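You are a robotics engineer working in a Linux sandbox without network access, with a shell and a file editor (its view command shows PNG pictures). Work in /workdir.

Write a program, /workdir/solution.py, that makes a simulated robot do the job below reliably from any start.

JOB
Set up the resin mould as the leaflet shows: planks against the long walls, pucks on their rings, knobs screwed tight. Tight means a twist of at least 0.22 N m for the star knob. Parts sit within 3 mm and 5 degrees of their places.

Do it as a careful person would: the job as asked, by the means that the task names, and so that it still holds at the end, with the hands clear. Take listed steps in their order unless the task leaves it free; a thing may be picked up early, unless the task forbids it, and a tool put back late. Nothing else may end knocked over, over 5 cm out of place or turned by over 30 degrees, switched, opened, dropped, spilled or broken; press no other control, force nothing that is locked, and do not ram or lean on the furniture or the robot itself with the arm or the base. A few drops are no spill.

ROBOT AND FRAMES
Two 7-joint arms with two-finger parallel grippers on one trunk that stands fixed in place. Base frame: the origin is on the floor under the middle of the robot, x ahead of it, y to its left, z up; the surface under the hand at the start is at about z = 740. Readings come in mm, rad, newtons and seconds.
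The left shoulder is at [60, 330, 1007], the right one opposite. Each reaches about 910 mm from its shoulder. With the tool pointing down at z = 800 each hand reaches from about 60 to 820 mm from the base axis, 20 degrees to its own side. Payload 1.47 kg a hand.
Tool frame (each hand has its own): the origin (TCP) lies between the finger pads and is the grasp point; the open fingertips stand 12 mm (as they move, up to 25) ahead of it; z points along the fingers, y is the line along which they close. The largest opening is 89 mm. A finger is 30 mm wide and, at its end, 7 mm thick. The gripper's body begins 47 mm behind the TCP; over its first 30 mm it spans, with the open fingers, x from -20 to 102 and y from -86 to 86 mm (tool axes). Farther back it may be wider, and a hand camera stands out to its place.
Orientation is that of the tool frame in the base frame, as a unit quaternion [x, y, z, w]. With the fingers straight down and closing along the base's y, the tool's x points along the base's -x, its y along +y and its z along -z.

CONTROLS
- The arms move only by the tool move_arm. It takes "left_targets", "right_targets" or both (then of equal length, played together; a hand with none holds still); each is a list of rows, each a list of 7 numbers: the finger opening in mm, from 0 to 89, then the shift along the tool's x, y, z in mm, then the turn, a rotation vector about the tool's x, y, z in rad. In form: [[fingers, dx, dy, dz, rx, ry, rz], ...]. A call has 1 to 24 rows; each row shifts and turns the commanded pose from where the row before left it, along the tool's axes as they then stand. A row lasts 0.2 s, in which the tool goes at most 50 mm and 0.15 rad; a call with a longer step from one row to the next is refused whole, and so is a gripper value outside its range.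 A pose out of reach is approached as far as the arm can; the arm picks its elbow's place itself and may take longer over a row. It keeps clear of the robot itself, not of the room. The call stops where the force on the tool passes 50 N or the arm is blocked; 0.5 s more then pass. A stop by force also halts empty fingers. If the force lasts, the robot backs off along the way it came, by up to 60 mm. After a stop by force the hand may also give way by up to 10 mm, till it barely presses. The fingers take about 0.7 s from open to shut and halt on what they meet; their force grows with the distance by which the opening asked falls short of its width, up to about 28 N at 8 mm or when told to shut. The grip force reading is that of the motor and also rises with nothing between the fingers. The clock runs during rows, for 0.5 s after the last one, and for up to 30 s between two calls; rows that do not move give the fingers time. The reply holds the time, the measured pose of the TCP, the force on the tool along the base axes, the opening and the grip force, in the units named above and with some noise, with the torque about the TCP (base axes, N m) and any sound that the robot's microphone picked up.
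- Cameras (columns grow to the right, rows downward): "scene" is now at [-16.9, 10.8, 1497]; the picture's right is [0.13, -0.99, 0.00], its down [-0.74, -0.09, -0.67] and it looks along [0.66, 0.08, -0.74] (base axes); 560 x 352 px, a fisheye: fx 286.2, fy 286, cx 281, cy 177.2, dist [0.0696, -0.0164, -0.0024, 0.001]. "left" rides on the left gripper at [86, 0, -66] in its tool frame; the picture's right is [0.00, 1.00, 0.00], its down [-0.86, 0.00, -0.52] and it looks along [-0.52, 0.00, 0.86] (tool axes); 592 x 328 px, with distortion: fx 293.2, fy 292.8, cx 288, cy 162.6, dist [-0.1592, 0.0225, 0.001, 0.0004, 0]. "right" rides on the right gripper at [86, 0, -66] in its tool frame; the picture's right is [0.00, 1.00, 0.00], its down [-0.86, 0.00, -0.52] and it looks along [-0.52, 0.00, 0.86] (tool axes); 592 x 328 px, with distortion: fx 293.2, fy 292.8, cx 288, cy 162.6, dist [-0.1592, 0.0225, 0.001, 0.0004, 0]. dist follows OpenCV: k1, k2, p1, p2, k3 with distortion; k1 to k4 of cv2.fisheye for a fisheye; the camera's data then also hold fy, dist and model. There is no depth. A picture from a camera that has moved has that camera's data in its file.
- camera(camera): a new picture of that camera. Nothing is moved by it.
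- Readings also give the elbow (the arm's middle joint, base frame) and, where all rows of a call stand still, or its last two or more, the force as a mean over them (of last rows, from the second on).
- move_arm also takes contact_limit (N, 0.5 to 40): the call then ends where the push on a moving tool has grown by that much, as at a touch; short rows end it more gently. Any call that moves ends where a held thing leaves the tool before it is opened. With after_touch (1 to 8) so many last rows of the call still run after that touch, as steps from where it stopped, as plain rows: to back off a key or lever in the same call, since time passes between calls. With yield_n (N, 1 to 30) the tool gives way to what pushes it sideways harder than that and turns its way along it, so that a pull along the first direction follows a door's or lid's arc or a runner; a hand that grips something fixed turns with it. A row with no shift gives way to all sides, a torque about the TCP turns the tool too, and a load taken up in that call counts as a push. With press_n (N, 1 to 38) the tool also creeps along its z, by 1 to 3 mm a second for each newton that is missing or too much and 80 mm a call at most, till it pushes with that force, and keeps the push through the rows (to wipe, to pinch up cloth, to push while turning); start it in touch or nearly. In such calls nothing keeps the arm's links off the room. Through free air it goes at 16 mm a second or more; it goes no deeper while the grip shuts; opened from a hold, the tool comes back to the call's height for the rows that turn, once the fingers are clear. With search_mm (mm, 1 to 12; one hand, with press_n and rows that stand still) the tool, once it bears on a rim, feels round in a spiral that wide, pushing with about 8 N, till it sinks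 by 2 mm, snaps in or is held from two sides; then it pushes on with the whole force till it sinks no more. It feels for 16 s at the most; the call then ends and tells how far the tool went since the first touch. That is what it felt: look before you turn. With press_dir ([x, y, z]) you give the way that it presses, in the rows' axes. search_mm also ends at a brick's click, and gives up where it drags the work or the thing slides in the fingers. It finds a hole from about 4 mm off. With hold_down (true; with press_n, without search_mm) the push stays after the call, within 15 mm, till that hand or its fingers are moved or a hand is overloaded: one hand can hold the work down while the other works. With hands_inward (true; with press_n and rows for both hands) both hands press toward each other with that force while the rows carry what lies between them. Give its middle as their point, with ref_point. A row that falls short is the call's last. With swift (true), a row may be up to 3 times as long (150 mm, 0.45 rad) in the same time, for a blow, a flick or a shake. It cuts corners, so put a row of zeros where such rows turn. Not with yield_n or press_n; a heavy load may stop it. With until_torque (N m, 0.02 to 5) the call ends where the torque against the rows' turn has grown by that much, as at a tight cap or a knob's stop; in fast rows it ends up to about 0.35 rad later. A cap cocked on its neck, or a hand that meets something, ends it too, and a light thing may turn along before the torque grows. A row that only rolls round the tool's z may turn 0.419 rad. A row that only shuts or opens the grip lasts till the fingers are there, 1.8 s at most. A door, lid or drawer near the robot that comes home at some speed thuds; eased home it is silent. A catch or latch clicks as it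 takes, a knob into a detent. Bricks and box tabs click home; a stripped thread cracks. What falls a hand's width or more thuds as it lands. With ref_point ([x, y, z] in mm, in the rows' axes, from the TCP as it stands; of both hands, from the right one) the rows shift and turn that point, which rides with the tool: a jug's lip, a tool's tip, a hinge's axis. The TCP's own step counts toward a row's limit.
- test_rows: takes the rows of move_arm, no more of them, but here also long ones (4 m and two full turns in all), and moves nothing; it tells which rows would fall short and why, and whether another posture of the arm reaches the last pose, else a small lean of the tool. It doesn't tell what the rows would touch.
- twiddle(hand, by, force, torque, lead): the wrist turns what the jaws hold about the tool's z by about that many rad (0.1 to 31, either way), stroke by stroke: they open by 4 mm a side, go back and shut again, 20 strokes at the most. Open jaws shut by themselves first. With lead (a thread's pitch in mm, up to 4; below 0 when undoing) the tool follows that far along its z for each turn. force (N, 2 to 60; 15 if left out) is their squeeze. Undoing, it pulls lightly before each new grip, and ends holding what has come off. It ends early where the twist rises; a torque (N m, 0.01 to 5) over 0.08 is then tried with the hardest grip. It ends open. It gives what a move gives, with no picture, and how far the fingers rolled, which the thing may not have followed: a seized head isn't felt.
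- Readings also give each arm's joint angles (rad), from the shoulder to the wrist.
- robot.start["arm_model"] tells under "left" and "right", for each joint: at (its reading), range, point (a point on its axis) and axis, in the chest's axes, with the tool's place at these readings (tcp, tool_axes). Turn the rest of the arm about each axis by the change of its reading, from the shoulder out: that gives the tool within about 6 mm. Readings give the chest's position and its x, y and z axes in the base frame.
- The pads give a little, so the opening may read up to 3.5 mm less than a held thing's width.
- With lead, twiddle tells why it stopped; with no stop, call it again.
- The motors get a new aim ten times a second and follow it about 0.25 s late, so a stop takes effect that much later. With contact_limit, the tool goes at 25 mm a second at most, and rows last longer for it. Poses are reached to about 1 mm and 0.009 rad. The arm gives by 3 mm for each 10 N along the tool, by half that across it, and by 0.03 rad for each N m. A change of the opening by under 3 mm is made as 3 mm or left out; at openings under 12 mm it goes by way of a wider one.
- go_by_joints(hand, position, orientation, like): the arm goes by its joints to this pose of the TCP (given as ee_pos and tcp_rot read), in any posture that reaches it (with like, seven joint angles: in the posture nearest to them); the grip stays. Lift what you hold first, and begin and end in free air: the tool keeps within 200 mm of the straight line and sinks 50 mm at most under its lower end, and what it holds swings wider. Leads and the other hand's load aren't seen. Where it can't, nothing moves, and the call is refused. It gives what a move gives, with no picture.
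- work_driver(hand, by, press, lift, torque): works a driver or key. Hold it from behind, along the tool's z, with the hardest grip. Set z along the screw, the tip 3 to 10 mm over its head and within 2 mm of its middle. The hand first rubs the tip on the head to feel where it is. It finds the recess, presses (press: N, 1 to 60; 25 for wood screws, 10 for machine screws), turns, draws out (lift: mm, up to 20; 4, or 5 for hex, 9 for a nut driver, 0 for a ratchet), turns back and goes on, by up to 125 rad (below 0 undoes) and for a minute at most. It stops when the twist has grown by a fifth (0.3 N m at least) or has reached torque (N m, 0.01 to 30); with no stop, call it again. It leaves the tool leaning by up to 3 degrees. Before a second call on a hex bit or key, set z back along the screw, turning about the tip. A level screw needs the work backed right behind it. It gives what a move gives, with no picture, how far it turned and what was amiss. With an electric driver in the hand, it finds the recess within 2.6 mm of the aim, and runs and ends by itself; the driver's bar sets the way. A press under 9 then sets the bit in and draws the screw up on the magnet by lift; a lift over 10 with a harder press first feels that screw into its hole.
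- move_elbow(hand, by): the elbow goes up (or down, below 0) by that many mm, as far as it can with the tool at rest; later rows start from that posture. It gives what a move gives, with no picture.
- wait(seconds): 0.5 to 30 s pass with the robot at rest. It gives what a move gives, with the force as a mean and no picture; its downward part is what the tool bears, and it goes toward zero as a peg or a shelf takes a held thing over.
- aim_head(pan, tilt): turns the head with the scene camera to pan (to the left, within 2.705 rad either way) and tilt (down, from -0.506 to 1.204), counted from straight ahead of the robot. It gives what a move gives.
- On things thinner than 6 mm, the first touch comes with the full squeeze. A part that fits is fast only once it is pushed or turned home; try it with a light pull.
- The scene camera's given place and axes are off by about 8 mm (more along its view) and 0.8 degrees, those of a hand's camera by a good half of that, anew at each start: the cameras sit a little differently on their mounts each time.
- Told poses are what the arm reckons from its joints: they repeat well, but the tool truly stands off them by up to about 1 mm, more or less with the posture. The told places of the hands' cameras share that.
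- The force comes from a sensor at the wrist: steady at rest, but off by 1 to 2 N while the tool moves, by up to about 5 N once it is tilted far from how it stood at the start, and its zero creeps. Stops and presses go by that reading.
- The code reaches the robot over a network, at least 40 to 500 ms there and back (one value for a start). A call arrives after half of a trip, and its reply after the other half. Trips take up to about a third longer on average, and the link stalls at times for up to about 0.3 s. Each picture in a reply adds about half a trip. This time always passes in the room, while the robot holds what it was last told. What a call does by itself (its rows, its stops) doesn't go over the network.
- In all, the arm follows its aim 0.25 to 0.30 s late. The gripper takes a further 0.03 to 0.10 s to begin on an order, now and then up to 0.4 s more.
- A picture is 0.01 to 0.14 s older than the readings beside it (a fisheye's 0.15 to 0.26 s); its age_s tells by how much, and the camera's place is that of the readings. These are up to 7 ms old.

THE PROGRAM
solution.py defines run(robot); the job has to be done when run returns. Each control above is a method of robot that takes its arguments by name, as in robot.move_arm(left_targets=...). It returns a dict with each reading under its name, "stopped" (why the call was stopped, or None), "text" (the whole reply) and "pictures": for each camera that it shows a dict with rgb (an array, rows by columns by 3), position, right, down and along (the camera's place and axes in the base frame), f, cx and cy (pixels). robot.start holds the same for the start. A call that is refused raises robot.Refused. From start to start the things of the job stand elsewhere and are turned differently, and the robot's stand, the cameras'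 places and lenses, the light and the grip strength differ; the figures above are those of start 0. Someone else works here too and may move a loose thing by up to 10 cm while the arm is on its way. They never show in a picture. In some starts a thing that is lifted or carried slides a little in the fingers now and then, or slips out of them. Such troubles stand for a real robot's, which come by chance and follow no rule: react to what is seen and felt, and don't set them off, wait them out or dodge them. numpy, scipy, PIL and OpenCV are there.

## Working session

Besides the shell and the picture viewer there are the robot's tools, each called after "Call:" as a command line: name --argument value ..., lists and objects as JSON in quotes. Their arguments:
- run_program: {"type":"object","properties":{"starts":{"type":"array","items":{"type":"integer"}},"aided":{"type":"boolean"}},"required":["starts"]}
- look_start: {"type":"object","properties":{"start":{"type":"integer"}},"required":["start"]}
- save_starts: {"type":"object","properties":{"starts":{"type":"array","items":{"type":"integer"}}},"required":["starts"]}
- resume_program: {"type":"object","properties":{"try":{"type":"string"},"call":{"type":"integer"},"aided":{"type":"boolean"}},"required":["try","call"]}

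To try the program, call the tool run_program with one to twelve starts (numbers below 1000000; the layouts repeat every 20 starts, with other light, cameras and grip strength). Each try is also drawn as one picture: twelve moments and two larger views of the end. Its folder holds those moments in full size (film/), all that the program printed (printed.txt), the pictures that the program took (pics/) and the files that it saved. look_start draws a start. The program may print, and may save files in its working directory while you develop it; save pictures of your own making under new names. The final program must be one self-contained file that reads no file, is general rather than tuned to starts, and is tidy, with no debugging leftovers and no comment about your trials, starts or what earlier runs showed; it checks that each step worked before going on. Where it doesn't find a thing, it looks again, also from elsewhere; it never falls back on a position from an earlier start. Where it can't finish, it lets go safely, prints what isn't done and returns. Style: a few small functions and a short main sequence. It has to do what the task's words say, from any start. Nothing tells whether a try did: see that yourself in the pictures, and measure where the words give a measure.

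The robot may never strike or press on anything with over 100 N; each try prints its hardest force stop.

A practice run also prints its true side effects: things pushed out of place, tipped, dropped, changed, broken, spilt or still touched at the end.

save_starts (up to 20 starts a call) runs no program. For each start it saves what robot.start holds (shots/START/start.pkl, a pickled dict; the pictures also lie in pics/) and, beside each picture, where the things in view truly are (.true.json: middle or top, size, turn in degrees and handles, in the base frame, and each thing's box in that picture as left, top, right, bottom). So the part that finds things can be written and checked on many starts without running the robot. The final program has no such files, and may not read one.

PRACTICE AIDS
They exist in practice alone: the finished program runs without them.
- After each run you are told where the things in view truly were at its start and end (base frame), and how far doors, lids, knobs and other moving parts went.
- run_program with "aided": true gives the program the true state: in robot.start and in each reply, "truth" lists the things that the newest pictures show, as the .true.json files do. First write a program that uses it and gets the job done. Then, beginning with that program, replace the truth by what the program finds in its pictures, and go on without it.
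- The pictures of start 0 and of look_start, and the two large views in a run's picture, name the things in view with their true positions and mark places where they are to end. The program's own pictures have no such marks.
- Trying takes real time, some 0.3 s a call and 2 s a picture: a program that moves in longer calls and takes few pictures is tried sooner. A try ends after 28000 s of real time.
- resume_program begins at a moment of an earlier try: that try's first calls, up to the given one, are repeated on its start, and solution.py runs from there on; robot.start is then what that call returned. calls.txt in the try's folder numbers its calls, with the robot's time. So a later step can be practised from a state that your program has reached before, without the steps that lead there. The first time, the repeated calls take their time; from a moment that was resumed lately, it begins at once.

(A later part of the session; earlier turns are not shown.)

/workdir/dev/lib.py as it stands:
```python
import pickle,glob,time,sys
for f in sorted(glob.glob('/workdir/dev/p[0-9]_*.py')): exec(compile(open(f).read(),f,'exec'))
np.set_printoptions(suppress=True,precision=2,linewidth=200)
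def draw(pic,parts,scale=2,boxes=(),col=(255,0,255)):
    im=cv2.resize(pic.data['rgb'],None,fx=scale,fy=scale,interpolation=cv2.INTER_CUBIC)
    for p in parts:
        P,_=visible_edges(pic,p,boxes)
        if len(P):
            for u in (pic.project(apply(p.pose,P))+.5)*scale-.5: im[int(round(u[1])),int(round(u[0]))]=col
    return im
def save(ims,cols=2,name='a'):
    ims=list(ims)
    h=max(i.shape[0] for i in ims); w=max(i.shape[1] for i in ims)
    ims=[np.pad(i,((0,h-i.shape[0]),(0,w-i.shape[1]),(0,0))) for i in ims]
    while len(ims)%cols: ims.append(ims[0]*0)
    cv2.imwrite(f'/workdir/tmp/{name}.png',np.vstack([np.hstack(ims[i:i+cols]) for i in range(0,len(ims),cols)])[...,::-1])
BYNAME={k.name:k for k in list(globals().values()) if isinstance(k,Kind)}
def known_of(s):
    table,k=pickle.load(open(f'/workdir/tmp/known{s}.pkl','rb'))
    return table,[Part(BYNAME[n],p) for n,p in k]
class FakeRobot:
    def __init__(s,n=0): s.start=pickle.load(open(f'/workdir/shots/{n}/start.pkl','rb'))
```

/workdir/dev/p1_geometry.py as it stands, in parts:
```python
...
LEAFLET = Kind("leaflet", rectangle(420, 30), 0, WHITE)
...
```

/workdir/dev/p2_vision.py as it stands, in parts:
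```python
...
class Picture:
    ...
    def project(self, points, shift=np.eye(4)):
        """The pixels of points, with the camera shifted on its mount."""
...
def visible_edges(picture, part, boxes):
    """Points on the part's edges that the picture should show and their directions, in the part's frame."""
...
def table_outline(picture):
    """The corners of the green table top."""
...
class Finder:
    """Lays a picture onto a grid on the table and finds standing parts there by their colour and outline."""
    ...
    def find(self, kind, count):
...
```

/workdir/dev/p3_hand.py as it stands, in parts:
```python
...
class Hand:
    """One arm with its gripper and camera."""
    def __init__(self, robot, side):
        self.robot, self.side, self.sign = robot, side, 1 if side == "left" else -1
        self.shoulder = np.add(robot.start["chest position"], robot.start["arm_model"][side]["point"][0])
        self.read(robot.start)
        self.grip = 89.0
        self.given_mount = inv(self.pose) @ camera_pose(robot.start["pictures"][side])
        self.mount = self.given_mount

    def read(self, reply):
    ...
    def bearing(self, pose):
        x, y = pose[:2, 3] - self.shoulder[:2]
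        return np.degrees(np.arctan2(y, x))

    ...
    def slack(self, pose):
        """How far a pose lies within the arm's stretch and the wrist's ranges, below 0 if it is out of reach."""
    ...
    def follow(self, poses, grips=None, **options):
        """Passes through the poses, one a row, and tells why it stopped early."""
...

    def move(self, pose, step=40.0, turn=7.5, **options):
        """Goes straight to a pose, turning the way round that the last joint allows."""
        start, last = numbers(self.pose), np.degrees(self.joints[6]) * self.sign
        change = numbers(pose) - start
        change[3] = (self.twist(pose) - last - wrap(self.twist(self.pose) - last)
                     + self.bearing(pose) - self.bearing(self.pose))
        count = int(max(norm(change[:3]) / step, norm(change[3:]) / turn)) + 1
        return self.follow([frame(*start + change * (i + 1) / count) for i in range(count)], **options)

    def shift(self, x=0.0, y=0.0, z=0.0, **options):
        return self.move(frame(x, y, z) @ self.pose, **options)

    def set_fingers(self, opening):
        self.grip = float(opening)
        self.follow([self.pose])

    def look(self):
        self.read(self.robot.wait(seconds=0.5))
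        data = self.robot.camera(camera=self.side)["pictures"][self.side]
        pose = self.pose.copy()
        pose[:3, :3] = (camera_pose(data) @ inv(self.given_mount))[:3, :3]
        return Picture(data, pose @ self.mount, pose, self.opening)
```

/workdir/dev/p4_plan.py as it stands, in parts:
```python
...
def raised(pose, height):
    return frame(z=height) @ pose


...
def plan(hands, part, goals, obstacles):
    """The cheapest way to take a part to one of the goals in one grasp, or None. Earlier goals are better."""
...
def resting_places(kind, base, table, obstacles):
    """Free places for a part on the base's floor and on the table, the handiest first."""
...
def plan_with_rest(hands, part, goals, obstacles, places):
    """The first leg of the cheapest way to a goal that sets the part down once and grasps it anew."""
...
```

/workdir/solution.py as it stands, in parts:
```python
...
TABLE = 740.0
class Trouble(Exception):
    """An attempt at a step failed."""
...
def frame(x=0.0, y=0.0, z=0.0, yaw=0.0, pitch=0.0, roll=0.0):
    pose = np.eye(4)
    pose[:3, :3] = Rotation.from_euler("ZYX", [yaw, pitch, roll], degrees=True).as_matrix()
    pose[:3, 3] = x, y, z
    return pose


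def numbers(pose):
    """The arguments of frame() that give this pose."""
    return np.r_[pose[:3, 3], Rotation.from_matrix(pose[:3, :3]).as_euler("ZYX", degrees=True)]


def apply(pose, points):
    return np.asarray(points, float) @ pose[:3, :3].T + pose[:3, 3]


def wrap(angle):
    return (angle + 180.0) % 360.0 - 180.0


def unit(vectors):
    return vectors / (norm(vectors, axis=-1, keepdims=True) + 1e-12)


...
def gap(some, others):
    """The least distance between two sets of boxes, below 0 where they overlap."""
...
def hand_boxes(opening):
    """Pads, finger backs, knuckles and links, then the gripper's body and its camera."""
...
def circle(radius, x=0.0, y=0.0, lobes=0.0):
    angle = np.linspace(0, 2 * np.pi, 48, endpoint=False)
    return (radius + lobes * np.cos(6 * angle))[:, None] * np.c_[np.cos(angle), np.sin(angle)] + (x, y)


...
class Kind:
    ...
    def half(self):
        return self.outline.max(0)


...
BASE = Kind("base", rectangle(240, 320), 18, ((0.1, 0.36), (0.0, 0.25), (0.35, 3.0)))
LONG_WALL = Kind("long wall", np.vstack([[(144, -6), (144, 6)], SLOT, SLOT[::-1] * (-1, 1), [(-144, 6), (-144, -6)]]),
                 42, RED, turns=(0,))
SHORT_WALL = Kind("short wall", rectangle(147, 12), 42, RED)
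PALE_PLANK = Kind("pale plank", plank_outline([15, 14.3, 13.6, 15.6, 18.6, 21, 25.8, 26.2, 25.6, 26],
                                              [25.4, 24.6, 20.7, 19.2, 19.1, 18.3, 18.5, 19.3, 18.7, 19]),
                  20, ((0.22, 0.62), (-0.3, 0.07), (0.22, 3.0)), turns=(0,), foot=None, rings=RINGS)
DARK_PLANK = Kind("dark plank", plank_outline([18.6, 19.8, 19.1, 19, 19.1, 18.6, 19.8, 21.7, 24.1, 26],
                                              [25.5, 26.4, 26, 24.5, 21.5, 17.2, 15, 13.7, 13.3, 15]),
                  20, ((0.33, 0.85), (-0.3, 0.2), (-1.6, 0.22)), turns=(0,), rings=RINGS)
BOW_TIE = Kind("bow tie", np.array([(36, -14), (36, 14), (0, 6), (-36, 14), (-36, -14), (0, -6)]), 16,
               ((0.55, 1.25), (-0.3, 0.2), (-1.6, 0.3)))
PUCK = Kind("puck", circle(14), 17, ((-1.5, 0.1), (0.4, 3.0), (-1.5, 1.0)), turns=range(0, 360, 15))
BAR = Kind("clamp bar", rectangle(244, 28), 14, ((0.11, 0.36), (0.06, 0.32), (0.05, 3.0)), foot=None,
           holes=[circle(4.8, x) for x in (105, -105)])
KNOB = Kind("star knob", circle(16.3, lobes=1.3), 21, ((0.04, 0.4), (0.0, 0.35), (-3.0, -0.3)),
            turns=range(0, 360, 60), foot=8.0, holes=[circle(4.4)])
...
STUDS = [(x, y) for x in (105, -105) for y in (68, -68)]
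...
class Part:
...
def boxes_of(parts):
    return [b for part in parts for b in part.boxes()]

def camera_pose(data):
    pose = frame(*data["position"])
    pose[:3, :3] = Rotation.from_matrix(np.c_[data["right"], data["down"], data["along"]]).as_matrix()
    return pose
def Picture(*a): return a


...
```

```bash
cd /workdir; python3 - <<'EOF'
s=open('/workdir/dev/p3_hand.py').read()
a=s.index("    def move(self"); b=s.index("    def shift(")
s=s[:a]+'''    def path(self, start, end, step=40.0, turn=7.5):
        """Poses on the straight way between two, turning the way round that the last joint allows."""
        twist = self.twist(start)
        if start is self.pose:
            last = np.degrees(self.joints[6]) * self.sign
            twist = last + wrap(twist - last)
        change = numbers(end) - numbers(start)
        change[3] = self.twist(end) + self.bearing(end) - twist - self.bearing(start)
        count = int(max(norm(change[:3]) / step, norm(change[3:]) / turn)) + 1
        return [frame(*numbers(start) + change * (i + 1) / count) for i in range(count)]

    def move(self, pose, step=40.0, turn=7.5, **options):
        return self.follow(self.path(self.pose, pose, step, turn), **options)

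'''+s[b:]
s=s.replace('''        self.grip = float(opening)
        self.follow([self.pose])
''','''        self.grip = float(opening)
        self.follow([self.pose])

    def boxes(self):
        return list(self.pose @ hand_boxes(self.opening))
''')
open('/workdir/dev/p3_hand.py','w').write(s)
EOF
cat > dev/p5_bench.py <<'EOF'


# ---------------------------------------------------------------- the bench

STOCK = {LONG_WALL: 2, SHORT_WALL: 2, PALE_PLANK: 1, DARK_PLANK: 1, BAR: 2, LEAFLET: 1, BOW_TIE: 1, PUCK: 4, KNOB: 4}


class Bench:
    """The robot's hands and what it knows of the table and the things on it."""

    def __init__(self, robot):
        self.robot, self.hands = robot, [Hand(robot, side) for side in ("left", "right")]
        self.table = self.base = None
        self.head_shift = np.eye(4)
        self.loose = []         # things on the table
        self.placed = []        # parts in the mould, with poses in the base's frame

    def mould(self):
        return [self.base] + [Part(part.kind, self.base.pose @ part.pose) for part in self.placed]

    def obstacles(self, but=None):
        return boxes_of(part for part in self.mould() + self.loose if part is not but)

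    def travel(self, hand, pose, load=()):
        """Takes a hand from one raised pose to another, by a way that stays in reach and off the leaflet."""
        leaflet, boxes = boxes_of(p for p in self.loose if p.kind is LEAFLET), np.array([*hand_boxes(89), *load])

        def route(back):
            stops = [frame(*back * unit(hand.shoulder - end[:3, 3])) @ end for end in (hand.pose, pose) if back]
            return [p for leg in zip([hand.pose] + stops, stops + [pose]) for p in hand.path(*leg)]

        def margin(poses):
            room = min(gap(p @ boxes, leaflet) for p in poses) if leaflet else np.inf
            return min(room - 15, *map(hand.slack, poses), 0)

        if hand.follow(max(map(route, (0, 60, 120, 180)), key=margin)):
            raise Trouble(f"the {hand.side} hand was stopped on its way")
        if norm(hand.pose[:3, 3] - pose[:3, 3]) > 6:
            hand.move(pose)

    def park(self, hand):
        rest = frame(340, 520 * hand.sign, 1000, 35 * hand.sign)
        if norm(hand.pose[:3, 3] - rest[:3, 3]) > 20:
            self.travel(hand, rest)

    def overview(self):
        for hand in self.hands:
            self.park(hand)
        self.robot.wait(seconds=0.5)
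        data = self.robot.camera(camera="scene")["pictures"]["scene"]
        return Picture(data, camera_pose(data) @ self.head_shift)

    def find_base(self, picture):
        for base in Finder(picture, self.table).find(BASE, 1):
            pose = align([picture], base, ON_TABLE)[0]
            self.base = Part(BASE, pose @ frame(yaw=0 if pose[0, 0] > 0 else 180))
            return
        raise Trouble("the base is not in sight")

    def track_base(self, picture, boxes=()):
        pose, share, _ = align([picture], self.base, ON_TABLE * 0.4, self.obstacles(but=self.base) + list(boxes))
        if share < 0.55:
            raise Trouble("the base is not where it was")
        self.base.pose = pose

    def survey(self, picture):
        """Finds the loose things in a picture of the whole table."""
        finder = Finder(picture, self.table, [self.base], [b for hand in self.hands for b in hand.boxes()])
        used = [part.kind for part in self.placed]
        self.loose = [part for kind, count in STOCK.items() for part in finder.find(kind, count - used.count(kind))]

    def view(self, hand, point, heading, tilt=0.0, distance=260.0):
        """A picture of a point, from as near to the wanted place as the arm reaches."""
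        pose = frame(yaw=hand.bearing(frame(*point)) + heading, pitch=-tilt)
        pose[:3, 3] = point - apply(pose, apply(hand.mount, (0, 0, distance)))
        while hand.slack(pose) < 20 and norm(pose[:2, 3] - hand.shoulder[:2]) > 450:
            pose[:2, 3] -= 10 * unit(pose[:2, 3] - hand.shoulder[:2])
        self.travel(hand, pose)
        return hand.look()

    def calibrate(self, hand):
        """Finds how the hand's camera sits on its mount, and where exactly the base is."""
        views = (-135, 0, 0), (-50, 60, 0), (-50, -60, 0), (0, 0, 30), (60, -50, 0), (140, 50, 0)
        pictures = [self.view(hand, apply(self.base.pose, (-20, y, 18)), heading, tilt) for heading, y, tilt in views]
        self.base.pose = align(pictures, self.base, ON_TABLE * (3, 3, 0, 0.6, 0, 0))[0]
        for _ in range(3):
            self.base.pose, share, shift = align(pictures, self.base, ON_TABLE * 0.4, mount=MOUNT)
            hand.mount = hand.mount @ shift
            for picture in pictures:
                picture.pose = picture.hand @ hand.mount
        self.park(hand)
        if share < 0.8:
            hand.mount = hand.given_mount
            raise Trouble(f"the {hand.side} camera's pictures of the base don't agree")

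    def get_ready(self):
        self.robot.aim_head(pan=0.0, tilt=0.93)
        picture = self.overview()
        self.table = table_outline(picture)
        self.find_base(picture)
        self.survey(picture)
        for hand in self.hands:
            self.calibrate(hand)
        self.head_shift = self.head_shift @ align([picture], self.base, np.zeros(6), mount=2 * MOUNT)[2]
EOF
cat > dev/p6_steps.py <<'EOF'


# ---------------------------------------------------------------- taking a part

IN_HAND = np.array([3, 0.5, 2, 0.6, 1.5, 0.4])


def refine(picture, part, boxes):
    """Fits a standing part to a picture, either way round. Gives its pose and the share of its edges found."""
    spread = ON_TABLE * (1.3, 1.3, 0, max(1, 150 / part.kind.half[0]), 0, 0)
    fits = [align([picture], Part(part.kind, part.pose @ frame(yaw=turn)), spread, boxes)
            for turn in ((0, 180) if part.kind.turn == 360 else (0,))]
    return max(fits, key=lambda fit: fit[1])[:2]


def look_at(bench, hand, part):
    """Measures a part and its neighbours from where the hand stands."""
    picture = hand.look()
    for other in bench.loose:
        near = gap(other.boxes(), part.boxes()) < 40 and other.kind is not LEAFLET
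        if near:
            pose, share = refine(picture, other, bench.obstacles(but=other))
            if share > 0.6:
                other.pose = pose
            elif other is part:
                raise Trouble(f"the {part.kind.name} is not where it was seen")


def choose_way(bench, part, goals):
    obstacles = bench.obstacles(but=part)
    places = resting_places(part.kind, bench.base, bench.table, obstacles)
    way = plan(bench.hands, part, goals, obstacles) or plan_with_rest(bench.hands, part, goals, obstacles, places)
    if not way:
        raise Trouble(f"no way to take the {part.kind.name} to its place")
    return way


def hover(pose, grasp):
    """The hand's pose when it carries a part over this pose."""
    return raised(pose, TABLE + CARRY - pose[2, 3]) @ grasp


def take(bench, part, goals):
    """Closes in on a part, looking until the plan holds, then grasps and lifts it."""
    way = choose_way(bench, part, goals)
    for _ in range(4):
        hand, above = way.hand, hover(way.start, way.grasp)
        bench.park(bench.hands[hand is bench.hands[0]])
        hand.grip = way.opening
        bench.travel(hand, above)
        look_at(bench, hand, part)
        way = choose_way(bench, part, goals)
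        change = numbers(inv(above) @ hover(way.start, way.grasp))
        if way.hand is hand and np.abs(change).max() < 32:
            break
    else:
        raise Trouble(f"the {part.kind.name} keeps changing its place")
    hand.grip = way.opening
    hand.move(hover(way.start, way.grasp))
    hand.move(raised(way.start, part.kind.height + 8) @ way.grasp)
    if hand.move(way.start @ way.grasp, step=5, contact_limit=4):
        raise Trouble(f"the fingers met something above the {part.kind.name}")
    hand.set_fingers(0)
    if not -5 < hand.opening - HOLDS[part.kind][0] < 2.5:
        raise Trouble(f"the fingers missed the {part.kind.name}")
    way.grasp = inv(way.start) @ hand.pose
    hand.move(hover(way.start, way.grasp), step=20)
    return way


def carry(bench, part, way):
    """Carries a part over its goal and measures anew how it sits in the fingers and where the base is."""
    hand, place = way.hand, inv(bench.base.pose) @ way.goal
    bench.travel(hand, hover(way.goal, way.grasp), Part(part.kind, inv(way.grasp)).boxes())
    picture = hand.look()
    part.pose, share, _ = align([picture], Part(part.kind, picture.hand @ inv(way.grasp)), IN_HAND)
    if share < 0.5:
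        raise Trouble(f"the {part.kind.name} has slipped")
    way.grasp = inv(part.pose) @ picture.hand
    if way.final:
        bench.track_base(picture)
        way.goal = bench.base.pose @ place


# ---------------------------------------------------------------- fitting a part

# For each kind: how high over its seat the close fit begins, the slant at which its end under the camera goes in
# first, how far short of its place and how deep that end goes in, and how far it then pushes on.
FITS = {LONG_WALL: (6, 2, 2.5, 5, 0.3), SHORT_WALL: (42, 4, 1.8, 7, 1.2), PALE_PLANK: (36, 2, 4, 6, 1.0),
        DARK_PLANK: (36, 2, 4, 6, 1.0), BOW_TIE: (10, 5, 0.8, 4, 0), BAR: (26, 2, 0, 5, 0), KNOB: (12, 0, 0, 5, 0),
        PUCK: (0, 0, 0, 0, 0)}


def wiggle(hand, target, radius):
    """Presses lightly and feels round in a widening circle."""
    middle = raised(target, hand.pose[2, 3] - target[2, 3] - 1.2)
    angles = np.radians(np.arange(1, 17) * 45)
    radii = radius * np.linspace(0.5, 1, len(angles))
    hand.follow([frame(r * np.cos(a), r * np.sin(a)) @ middle for r, a in zip(radii, angles)] + [middle])


def feel_down(hand, target, short=1.5):
    """Lowers a held part to a pose, feeling round whenever it lands on a rim."""
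    for radius in (1.3, 1.8, 2.5, None):
        hand.move(target, step=2.5, turn=0.6, contact_limit=2.5)
        if hand.pose[2, 3] - target[2, 3] < short:
            return
        if radius:
            wiggle(hand, target, radius)
    raise Trouble("the part doesn't go in")


def fit_in(kind, way):
    entry, slant, short, dip, push = FITS[kind]
    lead = way.goal @ frame(yaw=0 if way.grasp[0, 0] > 0 else 180) @ frame(kind.half[0])

    def at(x, z, pitch):
        return lead @ frame(x, 0, z, pitch=pitch) @ inv(lead) @ way.goal @ way.grasp

    hand = way.hand
    hand.move(at(-short, entry + 5, slant), step=20)
    if dip:
        feel_down(hand, at(-short, entry - dip, slant))
    if slant:
        hand.move(at(push, entry - dip, slant), step=1.5)
        feel_down(hand, at(push, entry - dip, 0))
    if kind is not KNOB:
        feel_down(hand, at(0, -1.5, 0), short=3)


def let_go(way, kind):
    way.hand.set_fingers(HOLDS[kind][0] + 6)
    way.hand.move(hover(way.goal, way.grasp), step=20)


def push_to_wall(way, distance):
    """Slides a plank against its wall with the closed fingertips on its top."""
    hand, on_top = way.hand, raised(way.goal @ frame(0, -6), 15) @ way.grasp
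    hand.set_fingers(0)
    hand.move(raised(on_top, 22), step=20)
    hand.move(on_top, step=3, contact_limit=3)
    hand.move(frame(*-(distance + 3) * way.goal[:3, 1], 0) @ raised(hand.pose, -1.5), step=2.5)
    hand.shift(z=80, step=20)


def check(bench, hand, part, place):
    """Makes sure by a picture that a part sits in its place."""
    picture = hand.look()
    part.pose = bench.base.pose @ place
    bench.track_base(picture)
    part.pose, share, _ = align([picture], Part(part.kind, bench.base.pose @ place), ON_TABLE * 0.5)
    error = numbers(inv(bench.base.pose @ place) @ part.pose)
    log("check", part.kind.name, error[[0, 1, 3]], round(share, 2))
    bench.loose.remove(part)
    bench.placed.append(Part(part.kind, place))


# ---------------------------------------------------------------- the job

FINGER_ROOM = 17.0
STEPS = ([(LONG_WALL, frame(76, 0, 12, 90)), (LONG_WALL, frame(-76, 0, 12, -90)),
          (SHORT_WALL, frame(0, 126, 12)), (SHORT_WALL, frame(0, -126, 12)),
          (DARK_PLANK, frame(44, 0, 18, 90)), (PALE_PLANK, frame(-44, 0, 18, -90)), (BOW_TIE, frame(0, 0, 28))]
         + [(PUCK, frame(x, y, 38)) for x in (50, -50) for y in (68, -68)]
         + [(BAR, frame(0, y, 55)) for y in (68, -68)] + [(KNOB, frame(x, y, 69)) for x, y in STUDS])


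def goals_for(kind, pose):
    """The poses in which a part may be let go: a plank leaves room for a finger, a long wall may lean."""
    if kind in (PALE_PLANK, DARK_PLANK):
        return [pose @ frame(0, FINGER_ROOM)]
    return [pose] + [pose @ frame(z=3.8, roll=-lean) @ frame(z=-3) for lean in (4, 8) if kind is LONG_WALL]


def do_step(bench, kind, place):
    bench.survey(bench.overview())
    goals = goals_for(kind, bench.base.pose @ place)

    def effort(part):
        way = plan(bench.hands, part, goals, bench.obstacles(but=part))
        return way.cost if way else 1000 + norm(part.pose[:2, 3])

    part = min((part for part in bench.loose if part.kind is kind), key=effort)
    while True:
        way = take(bench, part, goals)
        carry(bench, part, way)
        if way.final:
            break
        way.hand.move(raised(way.goal, 6) @ way.grasp, step=20)
        way.hand.move(raised(way.goal, -2) @ way.grasp, step=2.5, contact_limit=2.5)
        let_go(way, kind)
        part.pose = way.goal
    fit_in(kind, way)
    if kind is KNOB:
        screw(bench, way)
    let_go(way, kind)
    if kind in (PALE_PLANK, DARK_PLANK):
        push_to_wall(way, FINGER_ROOM)
    check(bench, way.hand, part, place)


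def run(robot):
    bench = Bench(robot)
    bench.get_ready()
    for kind, place in STEPS[:13]:
        do_step(bench, kind, place)
    bench.overview()
EOF
cat > dev/dbg.py <<'EOF'


# ---- development logging
import pickle, traceback
np.set_printoptions(suppress=True, precision=1, linewidth=200, floatmode='maxprec')
_log = open('log.txt', 'w'); _pics = []; _fits = []; _B = []; _calls = [0]
def log(*a):
    _log.write(' '.join(str(x) for x in a) + '\n'); _log.flush()
def _rel(p):
    return numbers(inv(_B[0].base.pose) @ p) if _B and _B[0].base else numbers(p)
_binit = Bench.__init__
def _bi(self, robot): _binit(self, robot); _B[:] = [self]
Bench.__init__ = _bi
_follow = Hand.follow
def _f(self, poses, grips=None, **o):
    r = _follow(self, poses, grips, **o); a, b = _rel(poses[-1]), _rel(self.pose); e = b - a; e[3] = wrap(e[3])
    log(' ', _calls[0], self.side[0], len(poses), a, 'err', e, 'F', self.force, 'T', (self.torque * 100).round(), 'w', self.opening, (r or '')[:25])
    return r
Hand.follow = _f
_pinit = Picture.__init__
def _pi(self, data, pose, hand=None, opening=0.0):
    _pinit(self, data, pose, hand, opening); self.n = len(_pics); _pics.append([data, pose, hand, opening])
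Picture.__init__ = _pi
_align = align
def align(pictures, part, spread, boxes=(), mount=np.zeros(6)):
    r = _align(pictures, part, spread, boxes, mount)
    log('   align', pictures[-1].n, part.kind.name, numbers(inv(part.pose) @ r[0]), round(r[1], 2), numbers(r[2]) if mount.any() else '')
    _fits.append((pictures[-1].n, part.kind.name, part.pose, r[0], spread, list(boxes), r[1]))
    return r
_choose = choose_way
def choose_way(bench, part, goals):
    w = _choose(bench, part, goals)
    log('  way', w.hand.side, 'cost %.1f' % w.cost, 'grasp', numbers(w.grasp), 'goal', _rel(w.goal), 'slack %.0f %.0f' % (w.hand.slack(w.start @ w.grasp), w.hand.slack(w.goal @ w.grasp)), w.final)
    return w
_step = do_step
def do_step(bench, kind, place, *a):
    log('STEP', kind.name, numbers(place)[:2], 'call', _calls[0], 'base', numbers(bench.base.pose)[[0, 1, 3]])
    return _step(bench, kind, place, *a)
class _Proxy:
    def __init__(s, r): s._r = r; s.start = r.start; s.Refused = r.Refused; s.last = r.start
    def __getattr__(s, k):
        f = getattr(s._r, k)
        def g(**kw):
            _calls[0] += 1; r = f(**kw)
            if 'time_s' in r: s.last = r
            if 'sound' in r or 'heard' in r.get('text', ''): log('   SOUND', r.get('sound'), [l for l in r['text'].split('\n') if 'sound' in l or 'heard' in l])
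            return r
        return g
_run = run
def run(robot):
    p = _Proxy(robot)
    try: _run(p)
    except Exception as e:
        log(traceback.format_exc()); print('EXC', repr(e))
    finally:
        print('calls', _calls[0], 'time', p.last.get('time_s'))
        pickle.dump((_pics, _fits), open('pics.pkl', 'wb'))
EOF
cat > dev/build.sh <<'EOF'
#!/bin/bash
cd /workdir; cat dev/p[0-9]_*.py > solution.py
for f in "$@"; do cat dev/$f.py >> solution.py; done
python3 -m pyflakes solution.py 2>/dev/null | grep -v redefinition; python3 -c "import ast;ast.parse(open('/workdir/solution.py').read())"; wc -l solution.py
EOF
chmod +x dev/build.sh; dev/build.sh dbg; head -5 runs/008_start2/calls.txt
```

```text
923 solution.py
1 4.6 s move_arm
2 10.1 s move_arm
3 11.8 s move_arm
4 12.9 s aim_head
5 14.0 s wait
```

Call:
run_program --starts '[0]' --aided true

```text
start 0: the program ran to its end; ended at 237 s after 116 calls; force stops 0; side effects: mould end is still touched; picture: runs/009_start0/film.png
truly, at the start (base frame, mm): long mould wall middle [492.0, 212.0, 761.0], turned -6.0 degrees; short mould wall middle [484.0, -341.0, 761.0], turned -5.0 degrees; clamp bar middle [459.0, -202.0, 747.0], turned -6.0 degrees; long mould wall middle [458.0, 262.0, 761.0], turned 6.0 degrees; short mould wall middle [418.0, -451.0, 761.0], turned -101.0 degrees; clamp bar middle [452.0, -270.0, 747.0], turned -2.0 degrees; pale oak plank middle [606.0, 335.0, 750.0], turned 0.0 degrees; dark oak plank middle [440.0, 456.0, 750.0], turned -174.0 degrees; bow tie middle [563.0, -433.0, 748.0], turned 77.0 degrees; pressure puck middle [303.0, 200.0, 748.0], turned -90.0 degrees; pressure puck middle [295.0, 117.0, 748.0], turned 100.0 degrees;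 pressure puck middle [303.0, 64.0, 748.0], turned -99.0 degrees; pressure puck middle [296.0, 2.0, 748.0], turned -95.0 degrees; star knob middle [295.0, -64.0, 750.0], turned -96.0 degrees; star knob middle [276.0, -124.0, 750.0], turned -176.0 degrees; star knob middle [261.0, -195.0, 750.0], turned -56.0 degrees
truly, at the end (base frame, mm): long mould wall middle [567.0, -1.0, 773.0], turned 84.0 degrees; short mould wall middle [506.0, 132.0, 779.0], turned -6.0 degrees; clamp bar middle [459.0, -202.0, 747.0], turned -6.0 degrees; long mould wall middle [416.0, 14.0, 773.0], turned -96.0 degrees; short mould wall middle [418.0, -451.0, 761.0], turned -101.0 degrees; clamp bar middle [452.0, -270.0, 747.0], turned -2.0 degrees; pale oak plank middle [606.0, 335.0, 750.0], turned 0.0 degrees; dark oak plank middle [440.0, 456.0, 750.0], turned -174.0 degrees; bow tie middle [563.0, -433.0, 748.0], turned 77.0 degrees; pressure puck middle [303.0, 200.0, 748.0], turned -90.0 degrees; pressure puck middle [295.0, 117.0, 748.0], turned 100.0 degrees; pressure puck middle [303.0, 64.0, 748.0], turned -99.0 degrees; pressure puck middle [296.0, 2.0, 748.0], turned -95.0 degrees; star knob middle [295.0, -64.0, 750.0], turned -96.0 degrees; star knob middle [276.0, -124.0, 750.0], turned -176.0 degrees; star knob middle [261.0, -195.0, 750.0], turned -56.0 degrees
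EXC Trouble("the part doesn't go in")
calls 116 time 236.5
```

```bash
cd /workdir; sed -n '/^STEP/,$p' runs/009_start0/log.txt | cut -c1-170 | sed 's/  */ /g' | head -120
```

```text
STEP long wall [76. 0.] call 46 base [490.8 6.7 -6.1]
 way left cost 1.6 grasp [-45. 0. 38.9 180. 0. 0. ] goal [76. 0. 12. 90. 0. 0.] slack 47 79 True
 49 l 10 [ 27.4 205.1 135.9 -0.6 0. -0. ] err [ 0.3 1. -0.3 -0.1 -0.1 0.2] F [ 0.3 0. -0.1] T [0. 4. 0.] w 23.5 
 align 14 long wall [ 2.2 0.7 -0. 0.7 0. -0. ] 0.72 
 align 14 long wall [-2.8 -0.7 -0. 0.7 -0. -0. ] 0.94 
 align 14 long wall [-1.3 -1.5 -0. -0.3 -0. -0. ] 0.69 
 align 14 long wall [ 1.3 1.5 -0. -0.4 0. 0. ] 0.85 
 align 14 puck [ 1. -2.4 -0. 0.5 0. -0. ] 1.0 
 way left cost 2.4 grasp [45. 0. 38.9 0. 0. 0. ] goal [76. 0. 12. 90. 0. 0.] slack 46 68 True
 52 l 1 [ 24.6 205. 135.9 0.1 0. -0. ] err [ 0.9 -0.4 -0.7 -0.1 -0.1 0.2] F [ 0.1 0.1 -0.2] T [-2. 1. 0.] w 23.5 
 53 l 2 [ 24.6 205. 88.9 0.1 0. -0. ] err [-0.5 -0.4 0.7 -0.1 0.2 -0.4] F [ 0.2 -0.1 0.4] T [2. 1. 0.] w 23.5 
 54 l 11 [ 24.6 205. 38.9 0.1 0. -0. ] err [-0.2 0.1 -1.1 0.3 0.1 0.1] F [ 0. -0.1 0. ] T [1. 0. 0.] w 23.5 
 55 l 1 [ 24.4 205.1 37.8 0.3 0.1 0.1] err [ 0. 0. 0.1 -0. -0.1 0. ] F [ 0.6 -0.1 0.1] T [ 2. -7. 0.] w 11.9 
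 56 l 5 [ 24.4 205.1 134.9 0.3 0. 0.1] err [0. 0.5 1.3 0. 0. 0. ] F [ 0.3 0. -1.2] T [-1. -3. -1.] w 11.9 
 57 l 12 [ 75.9 44.8 134.9 90.3 0. 0.1] err [ 0.4 -0.9 -1.6 -0.2 0.2 0. ] F [ 0.1 0. -1.2] T [ 4. 2. -1.] w 11.9 
 align 15 long wall [-0.2 -0.3 -0.5 0.3 0.1 0.1] 0.81 
 align 15 base [ 0.7 -0.1 -0. 0.2 -0. 0. ] 0.99 
 60 l 4 [75.7 43.8 65. 89.9 1.9 -0. ] err [ 0.5 0. 0.3 -0.1 0.1 -0.2] F [ 0.2 0.1 -1. ] T [3. 2. 0.] w 11.9 
 61 l 5 [75.7 43.8 55. 89.9 1.9 -0. ] err [-0.4 0.3 -0.3 -0.1 0. 0.3] F [ 0.4 0. -1.2] T [ 6. -2. -4.] w 11.9 
 62 l 2 [75.7 46.6 55. 89.9 1.9 -0. ] err [ 0.3 -0.7 0.1 0.4 -0.2 -0.1] F [ 0.1 -0.8 -1.2] T [0. 2. 0.] w 11.9 
 63 l 4 [75.7 45.1 51.5 89.9 -0.1 -0. ] err [ 0. -0. -0.1 0.1 0.3 0. ] F [-0.2 -1.2 -1.1] T [4. 0. 1.] w 11.9 
 64 l 1 [75.7 44.8 49. 89.9 -0.1 -0. ] err [-0. -0. 0.8 -0.2 -0. 0. ] F [-0.1 -0.4 -0.1] T [-10. 4. 5.] w 11.9 stopped in row 1 (left ha
 65 l 1 [75.7 44.8 49.8 89.7 -0.2 0. ] err [-0.2 1. 0.2 0. 0. 0. ] F [ 0.2 -0.1 0.2] T [1. 2. 1.] w 18.3 
 66 l 5 [ 75.7 44.8 135.5 89.9 -0.1 -0. ] err [-0.4 0. -0. -0.2 -0. 0. ] F [ 0.2 -0.1 -0.2] T [2. 1. 0.] w 18.3 
 align 16 base [-0.2 0.1 -0. 0. -0. 0. ] 0.99 
 align 16 long wall [ 0.2 -0. 0. -0.2 0. 0. ] 0.93 
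check long wall [ 0.2 -0. -0.2] 0.93
STEP long wall [-76. 0.] call 68 base [491.3 6.6 -5.8]
 69 l 14 [-202.6 495.4 260. 40.8 0. -0. ] err [-2.6 -1.1 -0.6 0.2 0.1 -0.2] F [ 0.1 0.2 -0.2] T [-2. 0. 0.] w 18.3 
 way left cost 2.6 grasp [-45. 0. 38.9 180. 0. 0. ] goal [-76. 0. 12. -90. 0. 0.] slack 39 44 True
 72 l 9 [-17.1 261.6 135.9 11.8 0. -0. ] err [ 0.3 0.7 0.2 0.2 -0.2 0.1] F [ 0.3 0.1 -0.1] T [-1. 3. 1.] w 24.4 
 align 18 long wall [-1.1 1.7 -0. -0.3 0. -0. ] 0.79 
 align 18 long wall [ 0.9 -1.7 -0. -0.3 -0. 0. ] 0.95 
 align 18 pale plank [-1.3 2.4 0. 0.3 0. 0. ] 0.98 
 align 18 pale plank [ 1.2 3.8 0. 1. -0. 0. ] 0.71 
 align 18 puck [0. 0. 0. 0. 0. 0.] 0.0 
 way left cost 1.6 grasp [45. 0. 38.9 0. 0. 0. ] goal [-76. 0. 12. -90. 0. 0.] slack 39 52 True
 75 l 1 [-15.9 259.9 135.9 11.5 0. -0. ] err [ 0.3 -0.9 -1.5 -0.1 0.3 0.2] F [0. 0. 0.1] T [-1. 0. 1.] w 24.4 
 76 l 2 [-15.9 259.9 88.9 11.5 0. -0. ] err [ 0.5 0.3 1.2 -0.1 -0.3 0.1] F [ 0.2 -0.1 0.2] T [1. 1. 0.] w 24.4 
 77 l 11 [-15.9 259.9 38.9 11.5 0. -0. ] err [-1.2 -0.1 -0.9 -0.1 -0.1 -0.3] F [0.1 0.3 0.1] T [-4. 1. 0.] w 24.4 
 78 l 1 [-17. 259.9 38. 11.3 -0.1 -0.3] err [ 0.8 -0.1 -0.2 0. -0.1 -0. ] F [0.2 0.1 0.3] T [-1. 2. -1.] w 11.9 
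 79 l 5 [-16.2 259.7 134.8 11.3 -0.2 -0.4] err [-0. 0.3 0.1 -0. -0. 0. ] F [ 0. 0. -1.3] T [ 1. -6. 0.] w 11.9 
 80 l 14 [-76.1 -44.6 134.8 -90.1 -0.2 -0.4] err [ 0.8 -0.8 -0.8 0.3 -0.1 -0. ] F [ 0.1 0.3 -1.3] T [-12. 1. 0.] w 11.9 
 align 19 long wall [ 0.1 -0.3 -0.2 -0. 0. 0.1] 0.94 
 align 19 base [-0.3 0.5 0. -0.1 -0. 0. ] 0.98 
 83 l 4 [-75.7 -43.3 64.5 -90.1 1.7 -0.5] err [ 0.1 -0.4 0.8 -0.3 0.1 -0.5] F [ 0.1 -0.1 -1.5] T [-6. 0. 1.] w 11.9 
 84 l 5 [-75.7 -43.3 54.5 -90.1 1.7 -0.5] err [-0.3 0.9 -0.5 -0.3 -0.1 0. ] F [ 0.1 0.1 -1.5] T [-7. 2. 1.] w 11.9 
 85 l 3 [-75.7 -46.1 54.5 -90.1 1.7 -0.5] err [-0. -0.1 0.2 0.2 -0.1 0. ] F [-0.5 0.1 -1.5] T [-8. 2. -4.] w 11.9 
 86 l 4 [-75.7 -44.8 51. -90.1 -0.3 -0.5] err [ 0.3 -0.6 -0.1 0. 0.3 0.1] F [ 0.1 0.1 -1.2] T [-6. 1. 0.] w 11.9 
 87 l 2 [-75.7 -44.5 48.5 -90.1 -0.3 -0.5] err [ 0. -0.5 1.1 0. -0.2 0.1] F [-0.4 0.4 -0.1] T [ 4. -1. 0.] w 11.9 stopped in row 2 (left ha
 88 l 1 [-75.7 -45. 49.6 -90.1 -0.4 -0.4] err [ 0.1 -0.1 0.1 0. 0. 0. ] F [-0.2 0.1 0.2] T [-2. -3. 0.] w 18.3 
 89 l 5 [-75.7 -44.5 135. -90.1 -0.3 -0.5] err [-0. -0. 0.7 0. -0.1 0.2] F [0. 0. 0.] T [0. 0. 0.] w 18.3 
 align 20 base [ 0.2 0.1 0. -0.1 -0. 0. ] 0.99 
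 align 20 long wall [ 0.1 -0. -0. 0.1 -0. -0. ] 0.85 
check long wall [ 0.1 -0. 0.1] 0.85
STEP short wall [ 0. 126.] call 91 base [491.2 7.2 -6. ]
 92 l 18 [-203.8 494.2 260. 41. 0. -0. ] err [-1.7 -0.9 2.8 0.5 -0.3 0.1] F [-0.1 -0.1 -0.1] T [ 2. -2. 0.] w 18.3 
 way right cost 0.2 grasp [ 8. 0. 36.9 0. 0. 0. ] goal [ 0. 126. 12. 0. 0. 0.] slack 37 72 True
 95 r 7 [ 39.3 -347.9 133.9 -0.7 0. -0. ] err [-1.2 -0.2 -0.7 0.1 0.4 -0.5] F [0.2 0.4 0.3] T [-6. 0. 0.] w 23.5 
 align 22 short wall [ 2.5 -0.6 -0. 1.6 -0. 0. ] 0.81 
 align 22 short wall [ 1.8 -1.5 -0. 1.5 0. 0. ] 0.84 
 way right cost 0.2 grasp [ 8. 0. 36.9 0. 0. 0. ] goal [ 0. 126. 12. 0. 0. 0.] slack 36 72 True
 98 r 1 [ 37.6 -346.2 133.9 0.8 0. -0. ] err [0.2 0. 0.6 0.4 0.1 0.5] F [0.5 0.1 0.2] T [-3. 6. 0.] w 23.5 
 99 r 2 [ 37.6 -346.2 86.9 0.8 0. -0. ] err [ 0. 0.5 -0.1 -0.2 -0.2 -0.1] F [0. 0.2 0.2] T [-1. -2. 1.] w 23.5 
 100 r 10 [ 37.6 -346.2 36.9 0.8 0. -0. ] err [ 0.6 -0.1 -0.4 -0.2 -0.3 -0.1] F [0.1 0.1 0.3] T [-2. 2. 1.] w 23.5 
 101 r 1 [ 38.2 -346.3 36.5 0.6 -0.3 -0.1] err [-0. 0.1 0.2 -0. 0.5 -0. ] F [0.3 0.4 0.4] T [-3. -3. 2.] w 11.9 
 102 r 5 [ 38.2 -346.2 133.7 0.6 0.1 -0.1] err [-0.5 -0.2 -0.5 0. -0.1 -0.1] F [ 0. -0.1 -0.5] T [ 2. -3. -1.] w 11.9 
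 103 r 12 [ 8.6 126. 133.7 -0.2 0.1 -0.1] err [ 0.6 -0.3 2.3 0.3 -0.1 0.1] F [ 0.4 0. -0.8] T [-1. 4. 1.] w 11.9 
 align 23 short wall [-1.3 0.2 -2.3 -0.6 -0.9 -0.1] 0.89 
 align 23 base [-0.2 -0.5 0. -0.1 0. -0. ] 0.96 
 106 r 2 [ 11.6 125.8 102.2 0.4 5. 0. ] err [-0.7 -0.8 -0.7 -0.3 -0.2 0.1] F [ 0. 0. -0.7] T [-1. -2. 1.] w 11.9 
 107 r 5 [ 11.6 125.8 90.2 0.4 5. 0. ] err [-0.3 0.2 -0.1 -0.1 0.4 -0.2] F [ 0.4 -0.7 -0.6] T [-3. 1. -3.] w 11.9 stopped in row 5 (right h
 108 r 3 [ 14.6 125.8 90.2 0.4 5. 0. ] err [-0.1 0.3 -0.1 0. 0. 0.1] F [-0.5 -2.4 -0.4] T [-13. 4. -14.] w 11.9 
 109 r 7 [ 11.7 125.8 85.9 0.4 1. -0. ] err [-0.8 0.9 -0.1 -0.1 -0.2 -0.2] F [-0.3 -2.6 -0.8] T [ -9. 3. -16.] w 11.9 
 110 r 15 [ 10.5 125.8 49.4 0.4 1. -0. ] err [-0.4 0.4 24.7 0. -0.2 0.1] F [ 0. -1. -0.6] T [ 0. 7. -5.] w 11.9 stopped in row 7 (right h
 111 r 17 [ 10.5 125.8 72.9 0.4 1. -0. ] err [ 1.5 0.4 0.3 0.3 -0.2 -0. ] F [-0.7 -2.4 0.2] T [ -4. 1. -15.] w 11.9 
 112 r 10 [ 10.5 125.8 49.4 0.4 1. -0. ] err [ 0. 0.4 9.9 0. 0.3 -0. ] F [ 0. -1. -0.9] T [ 0. 2. -7.] w 11.9 stopped in row 7 (right h
 113 r 17 [ 10.5 125.8 58.1 0.4 1. -0. ] err [-0.3 0.2 0.7 0.1 0.3 0.1] F [-0.8 -0.1 -0.9] T [3. 4. 0.] w 11.9 
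 114 r 4 [ 10.5 125.8 49.4 0.4 1. -0. ] err [-0.6 0.4 7.1 0.1 -0.2 -0. ] F [-0.5 0. -0.8] T [-6. 8. -2.] w 11.9 stopped in row 3 (right h
 115 r 17 [ 10.5 125.8 55.3 0.4 1. -0. ] err [ 0.3 0. -0. 0.1 0.3 -0. ] F [-2.3 0.4 -1.2] T [-1. 9. -1.] w 11.9 
 116 r 3 [ 10.5 125.8 49.4 0.4 1. -0. ] err [ 0.2 0.4 5.5 0. 0. -0. ] F [-1.6 -0.2 -0.4] T [-1. 3. -3.] w 11.9 stopped in row 3 (right h
Traceback (most recent call last):
 File "solution.py", line 918, in run
 try: _run(p)
 ~~~~^^^
 File "solution.py", line 865, in run
 do_step(bench, kind, place)
 ~~~~~~~^^^^^^^^^^^^^^^^^^^^
 File "solution.py", line 904, in do_step
 return _step(bench, kind, place, *a)
 File "solution.py", line 852, in do_step
 fit_in(kind, way)
 ~~~~~~^^^^^^^^^^^
 File "solution.py", line 787, in fit_in
 feel_down(hand, at(0, -1.5, 0), short=3)
 ~~~~~~~~~^^^^^^^^^^^^^^^^^^^^^^^^^^^^^^^
 File "solution.py", line 769, in feel_down
 raise Trouble("the part doesn't go in")
<run_path>.Trouble: the part doesn't go in
```

```bash
cd /workdir; cat >> dev/lib.py <<'EOF'
def load(run):
    P,F=pickle.load(open(glob.glob(f'/workdir/runs/{run}*/pics.pkl')[0],'rb'))
    return [Picture(*p) for p in P],F
def show(run,ns,scale=1.5,cols=2,crop=None,before=False):
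    P,F=load(run); ims=[]
    for n in ns:
        im=cv2.resize(P[n].data['rgb'],None,fx=scale,fy=scale,interpolation=cv2.INTER_CUBIC)
        for f in F:
            if f[0]==n:
                for pose,col in ([(f[2],(0,255,255))] if before else [])+[(f[3],(255,0,255) if BYNAME[f[1]] is BASE else (255,255,0))]:
                    p=Part(BYNAME[f[1]],pose); Q,_=visible_edges(P[n],p,f[5])
                    if len(Q):
                        for u in (P[n].project(apply(p.pose,Q))+.5)*scale-.5: cv2.circle(im,(int(round(u[0])),int(round(u[1]))),0 if scale<2 else 1,col,-1)
        if crop: im=im[:,int(crop[0]*scale):int(crop[1]*scale)]
        ims.append(im)
    save(ims,cols)
EOF
python3 -c "
exec(open('dev/lib.py').read())
show('009',[15,23],3,2,(150,440))"
```

```text
(no output)
```

View /workdir/tmp/a.png

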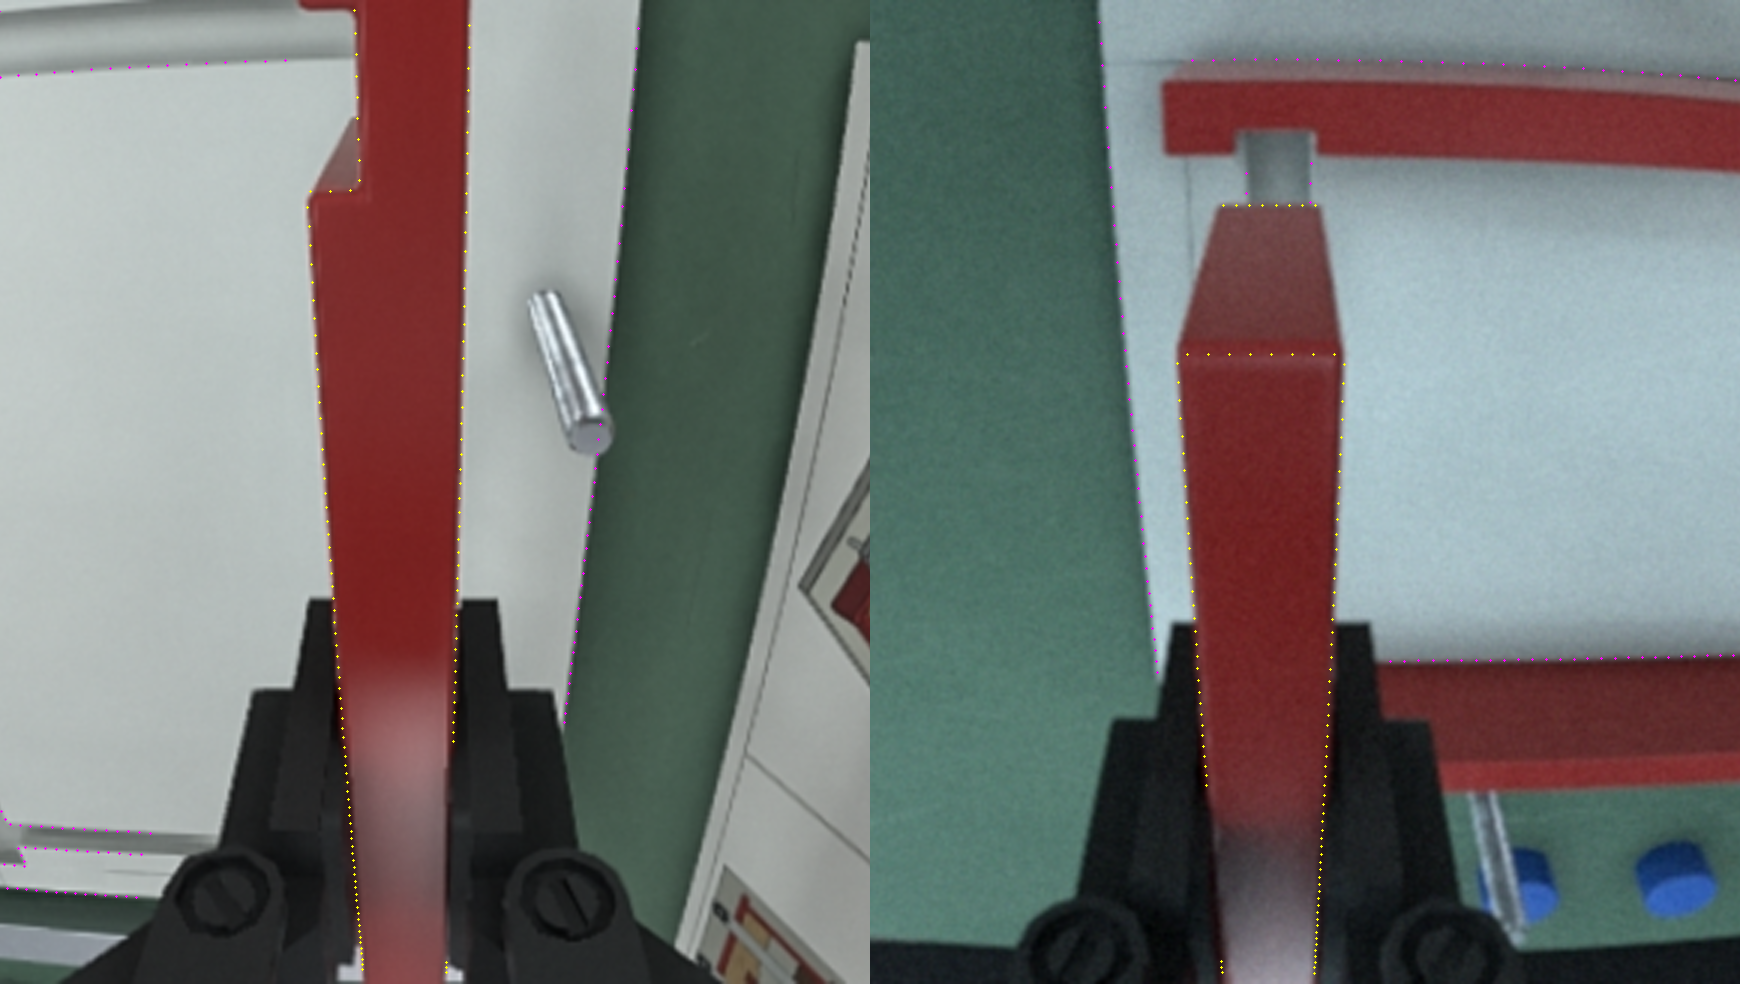

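```bash
cd /workdir; grep -a "align" runs/009_start0/log.txt | head -9 | sed 's/  */ /g'; cat > dev/t10.py <<'EOF'
exec(open('/workdir/dev/lib.py').read())
P,F=load('009')
def redo(f,spread=None):
    r=align([P[f[0]]],Part(BYNAME[f[1]],f[2]),f[4] if spread is None else spread,f[5]); return r
raw=[p.rgb.copy() for p in P]
for g in (1,1.6,2.2):
    for p,r in zip(P,raw): p.rgb=(255*(r/255)**g*g**.5).astype(np.float32)
    for f in F:
        if f[0] in (15,19,23):
            r=redo(f); print(g,f[0],f[1],numbers(inv(f[2])@r[0]),round(r[1],2))
EOF
python3 dev/t10.py
```

```text
 align 0 base [ 4.4 2.7 0. 0.9 0. -0. ] 0.57 
 align 6 base [ 3.7 -9. -0. 0.9 0. -0. ] 0.31 
 align 6 base [ 0.5 3.5 -0. -1. -0. 0. ] 0.98 [ 3.5 0.6 -5.2 -0.2 -0.6 -0.2]
 align 6 base [-0. 0. -0. -0. -0. 0.] 0.99 [ 0. 0. -0. 0. -0. 0.]
 align 6 base [ 0. 0. -0. -0. -0. 0.] 0.99 [-0. 0. 0. -0. 0. 0.]
 align 12 base [ 0.1 -0.9 0. -0.4 0. -0. ] 0.45 
 align 12 base [-0.2 0.6 -0. 0.2 -0. 0. ] 0.99 [ 1.7 -2.7 2.4 0.1 -0. -0.3]
 align 12 base [-0. 0. -0. 0. -0. 0.] 0.99 [ 0. -0. 0. -0. -0. -0.]
 align 12 base [-0. -0. -0. -0. -0. 0.] 0.99 [-0. -0. 0. 0. -0. -0.]
1 15 long wall [-0.15 -0.32 -0.54  0.35  0.14  0.15] 0.81
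1 15 base [ 0.7  -0.12 -0.    0.23 -0.    0.  ] 0.99
1 19 long wall [ 0.14 -0.31 -0.2  -0.02  0.04  0.14] 0.94
1 19 base [-0.33  0.49  0.   -0.09 -0.    0.  ] 0.98
1 23 short wall [-1.3   0.19 -2.32 -0.58 -0.9  -0.09] 0.89
1 23 base [-0.16 -0.54  0.   -0.05  0.   -0.  ] 0.96
1.6 15 long wall [ 0.05 -0.31 -0.4   0.34 -0.    0.14] 0.78
1.6 15 base [ 0.69 -0.11 -0.    0.24 -0.    0.  ] 0.99
1.6 19 long wall [ 0.42 -0.29 -0.41 -0.04 -0.23  0.13] 0.95
1.6 19 base [-0.34  0.49 -0.   -0.07  0.    0.  ] 0.98
1.6 23 short wall [-1.12 -0.19 -1.71 -0.12 -0.85  0.08] 0.96
1.6 23 base [ 0.04 -0.67  0.    0.    0.   -0.  ] 0.98
2.2 15 long wall [ 0.18 -0.29 -0.28  0.32 -0.09  0.14] 0.75
2.2 15 base [ 0.67 -0.1  -0.    0.25 -0.    0.  ] 0.99
2.2 19 long wall [ 0.21 -0.3  -0.48 -0.03 -0.4   0.14] 0.93
2.2 19 base [-0.34  0.5  -0.   -0.06  0.    0.  ] 0.98
2.2 23 short wall [-1.08 -0.2  -0.83 -0.12 -0.04  0.09] 0.78
2.2 23 base [ 0.17 -0.73  0.    0.02  0.    0.  ] 0.98
```

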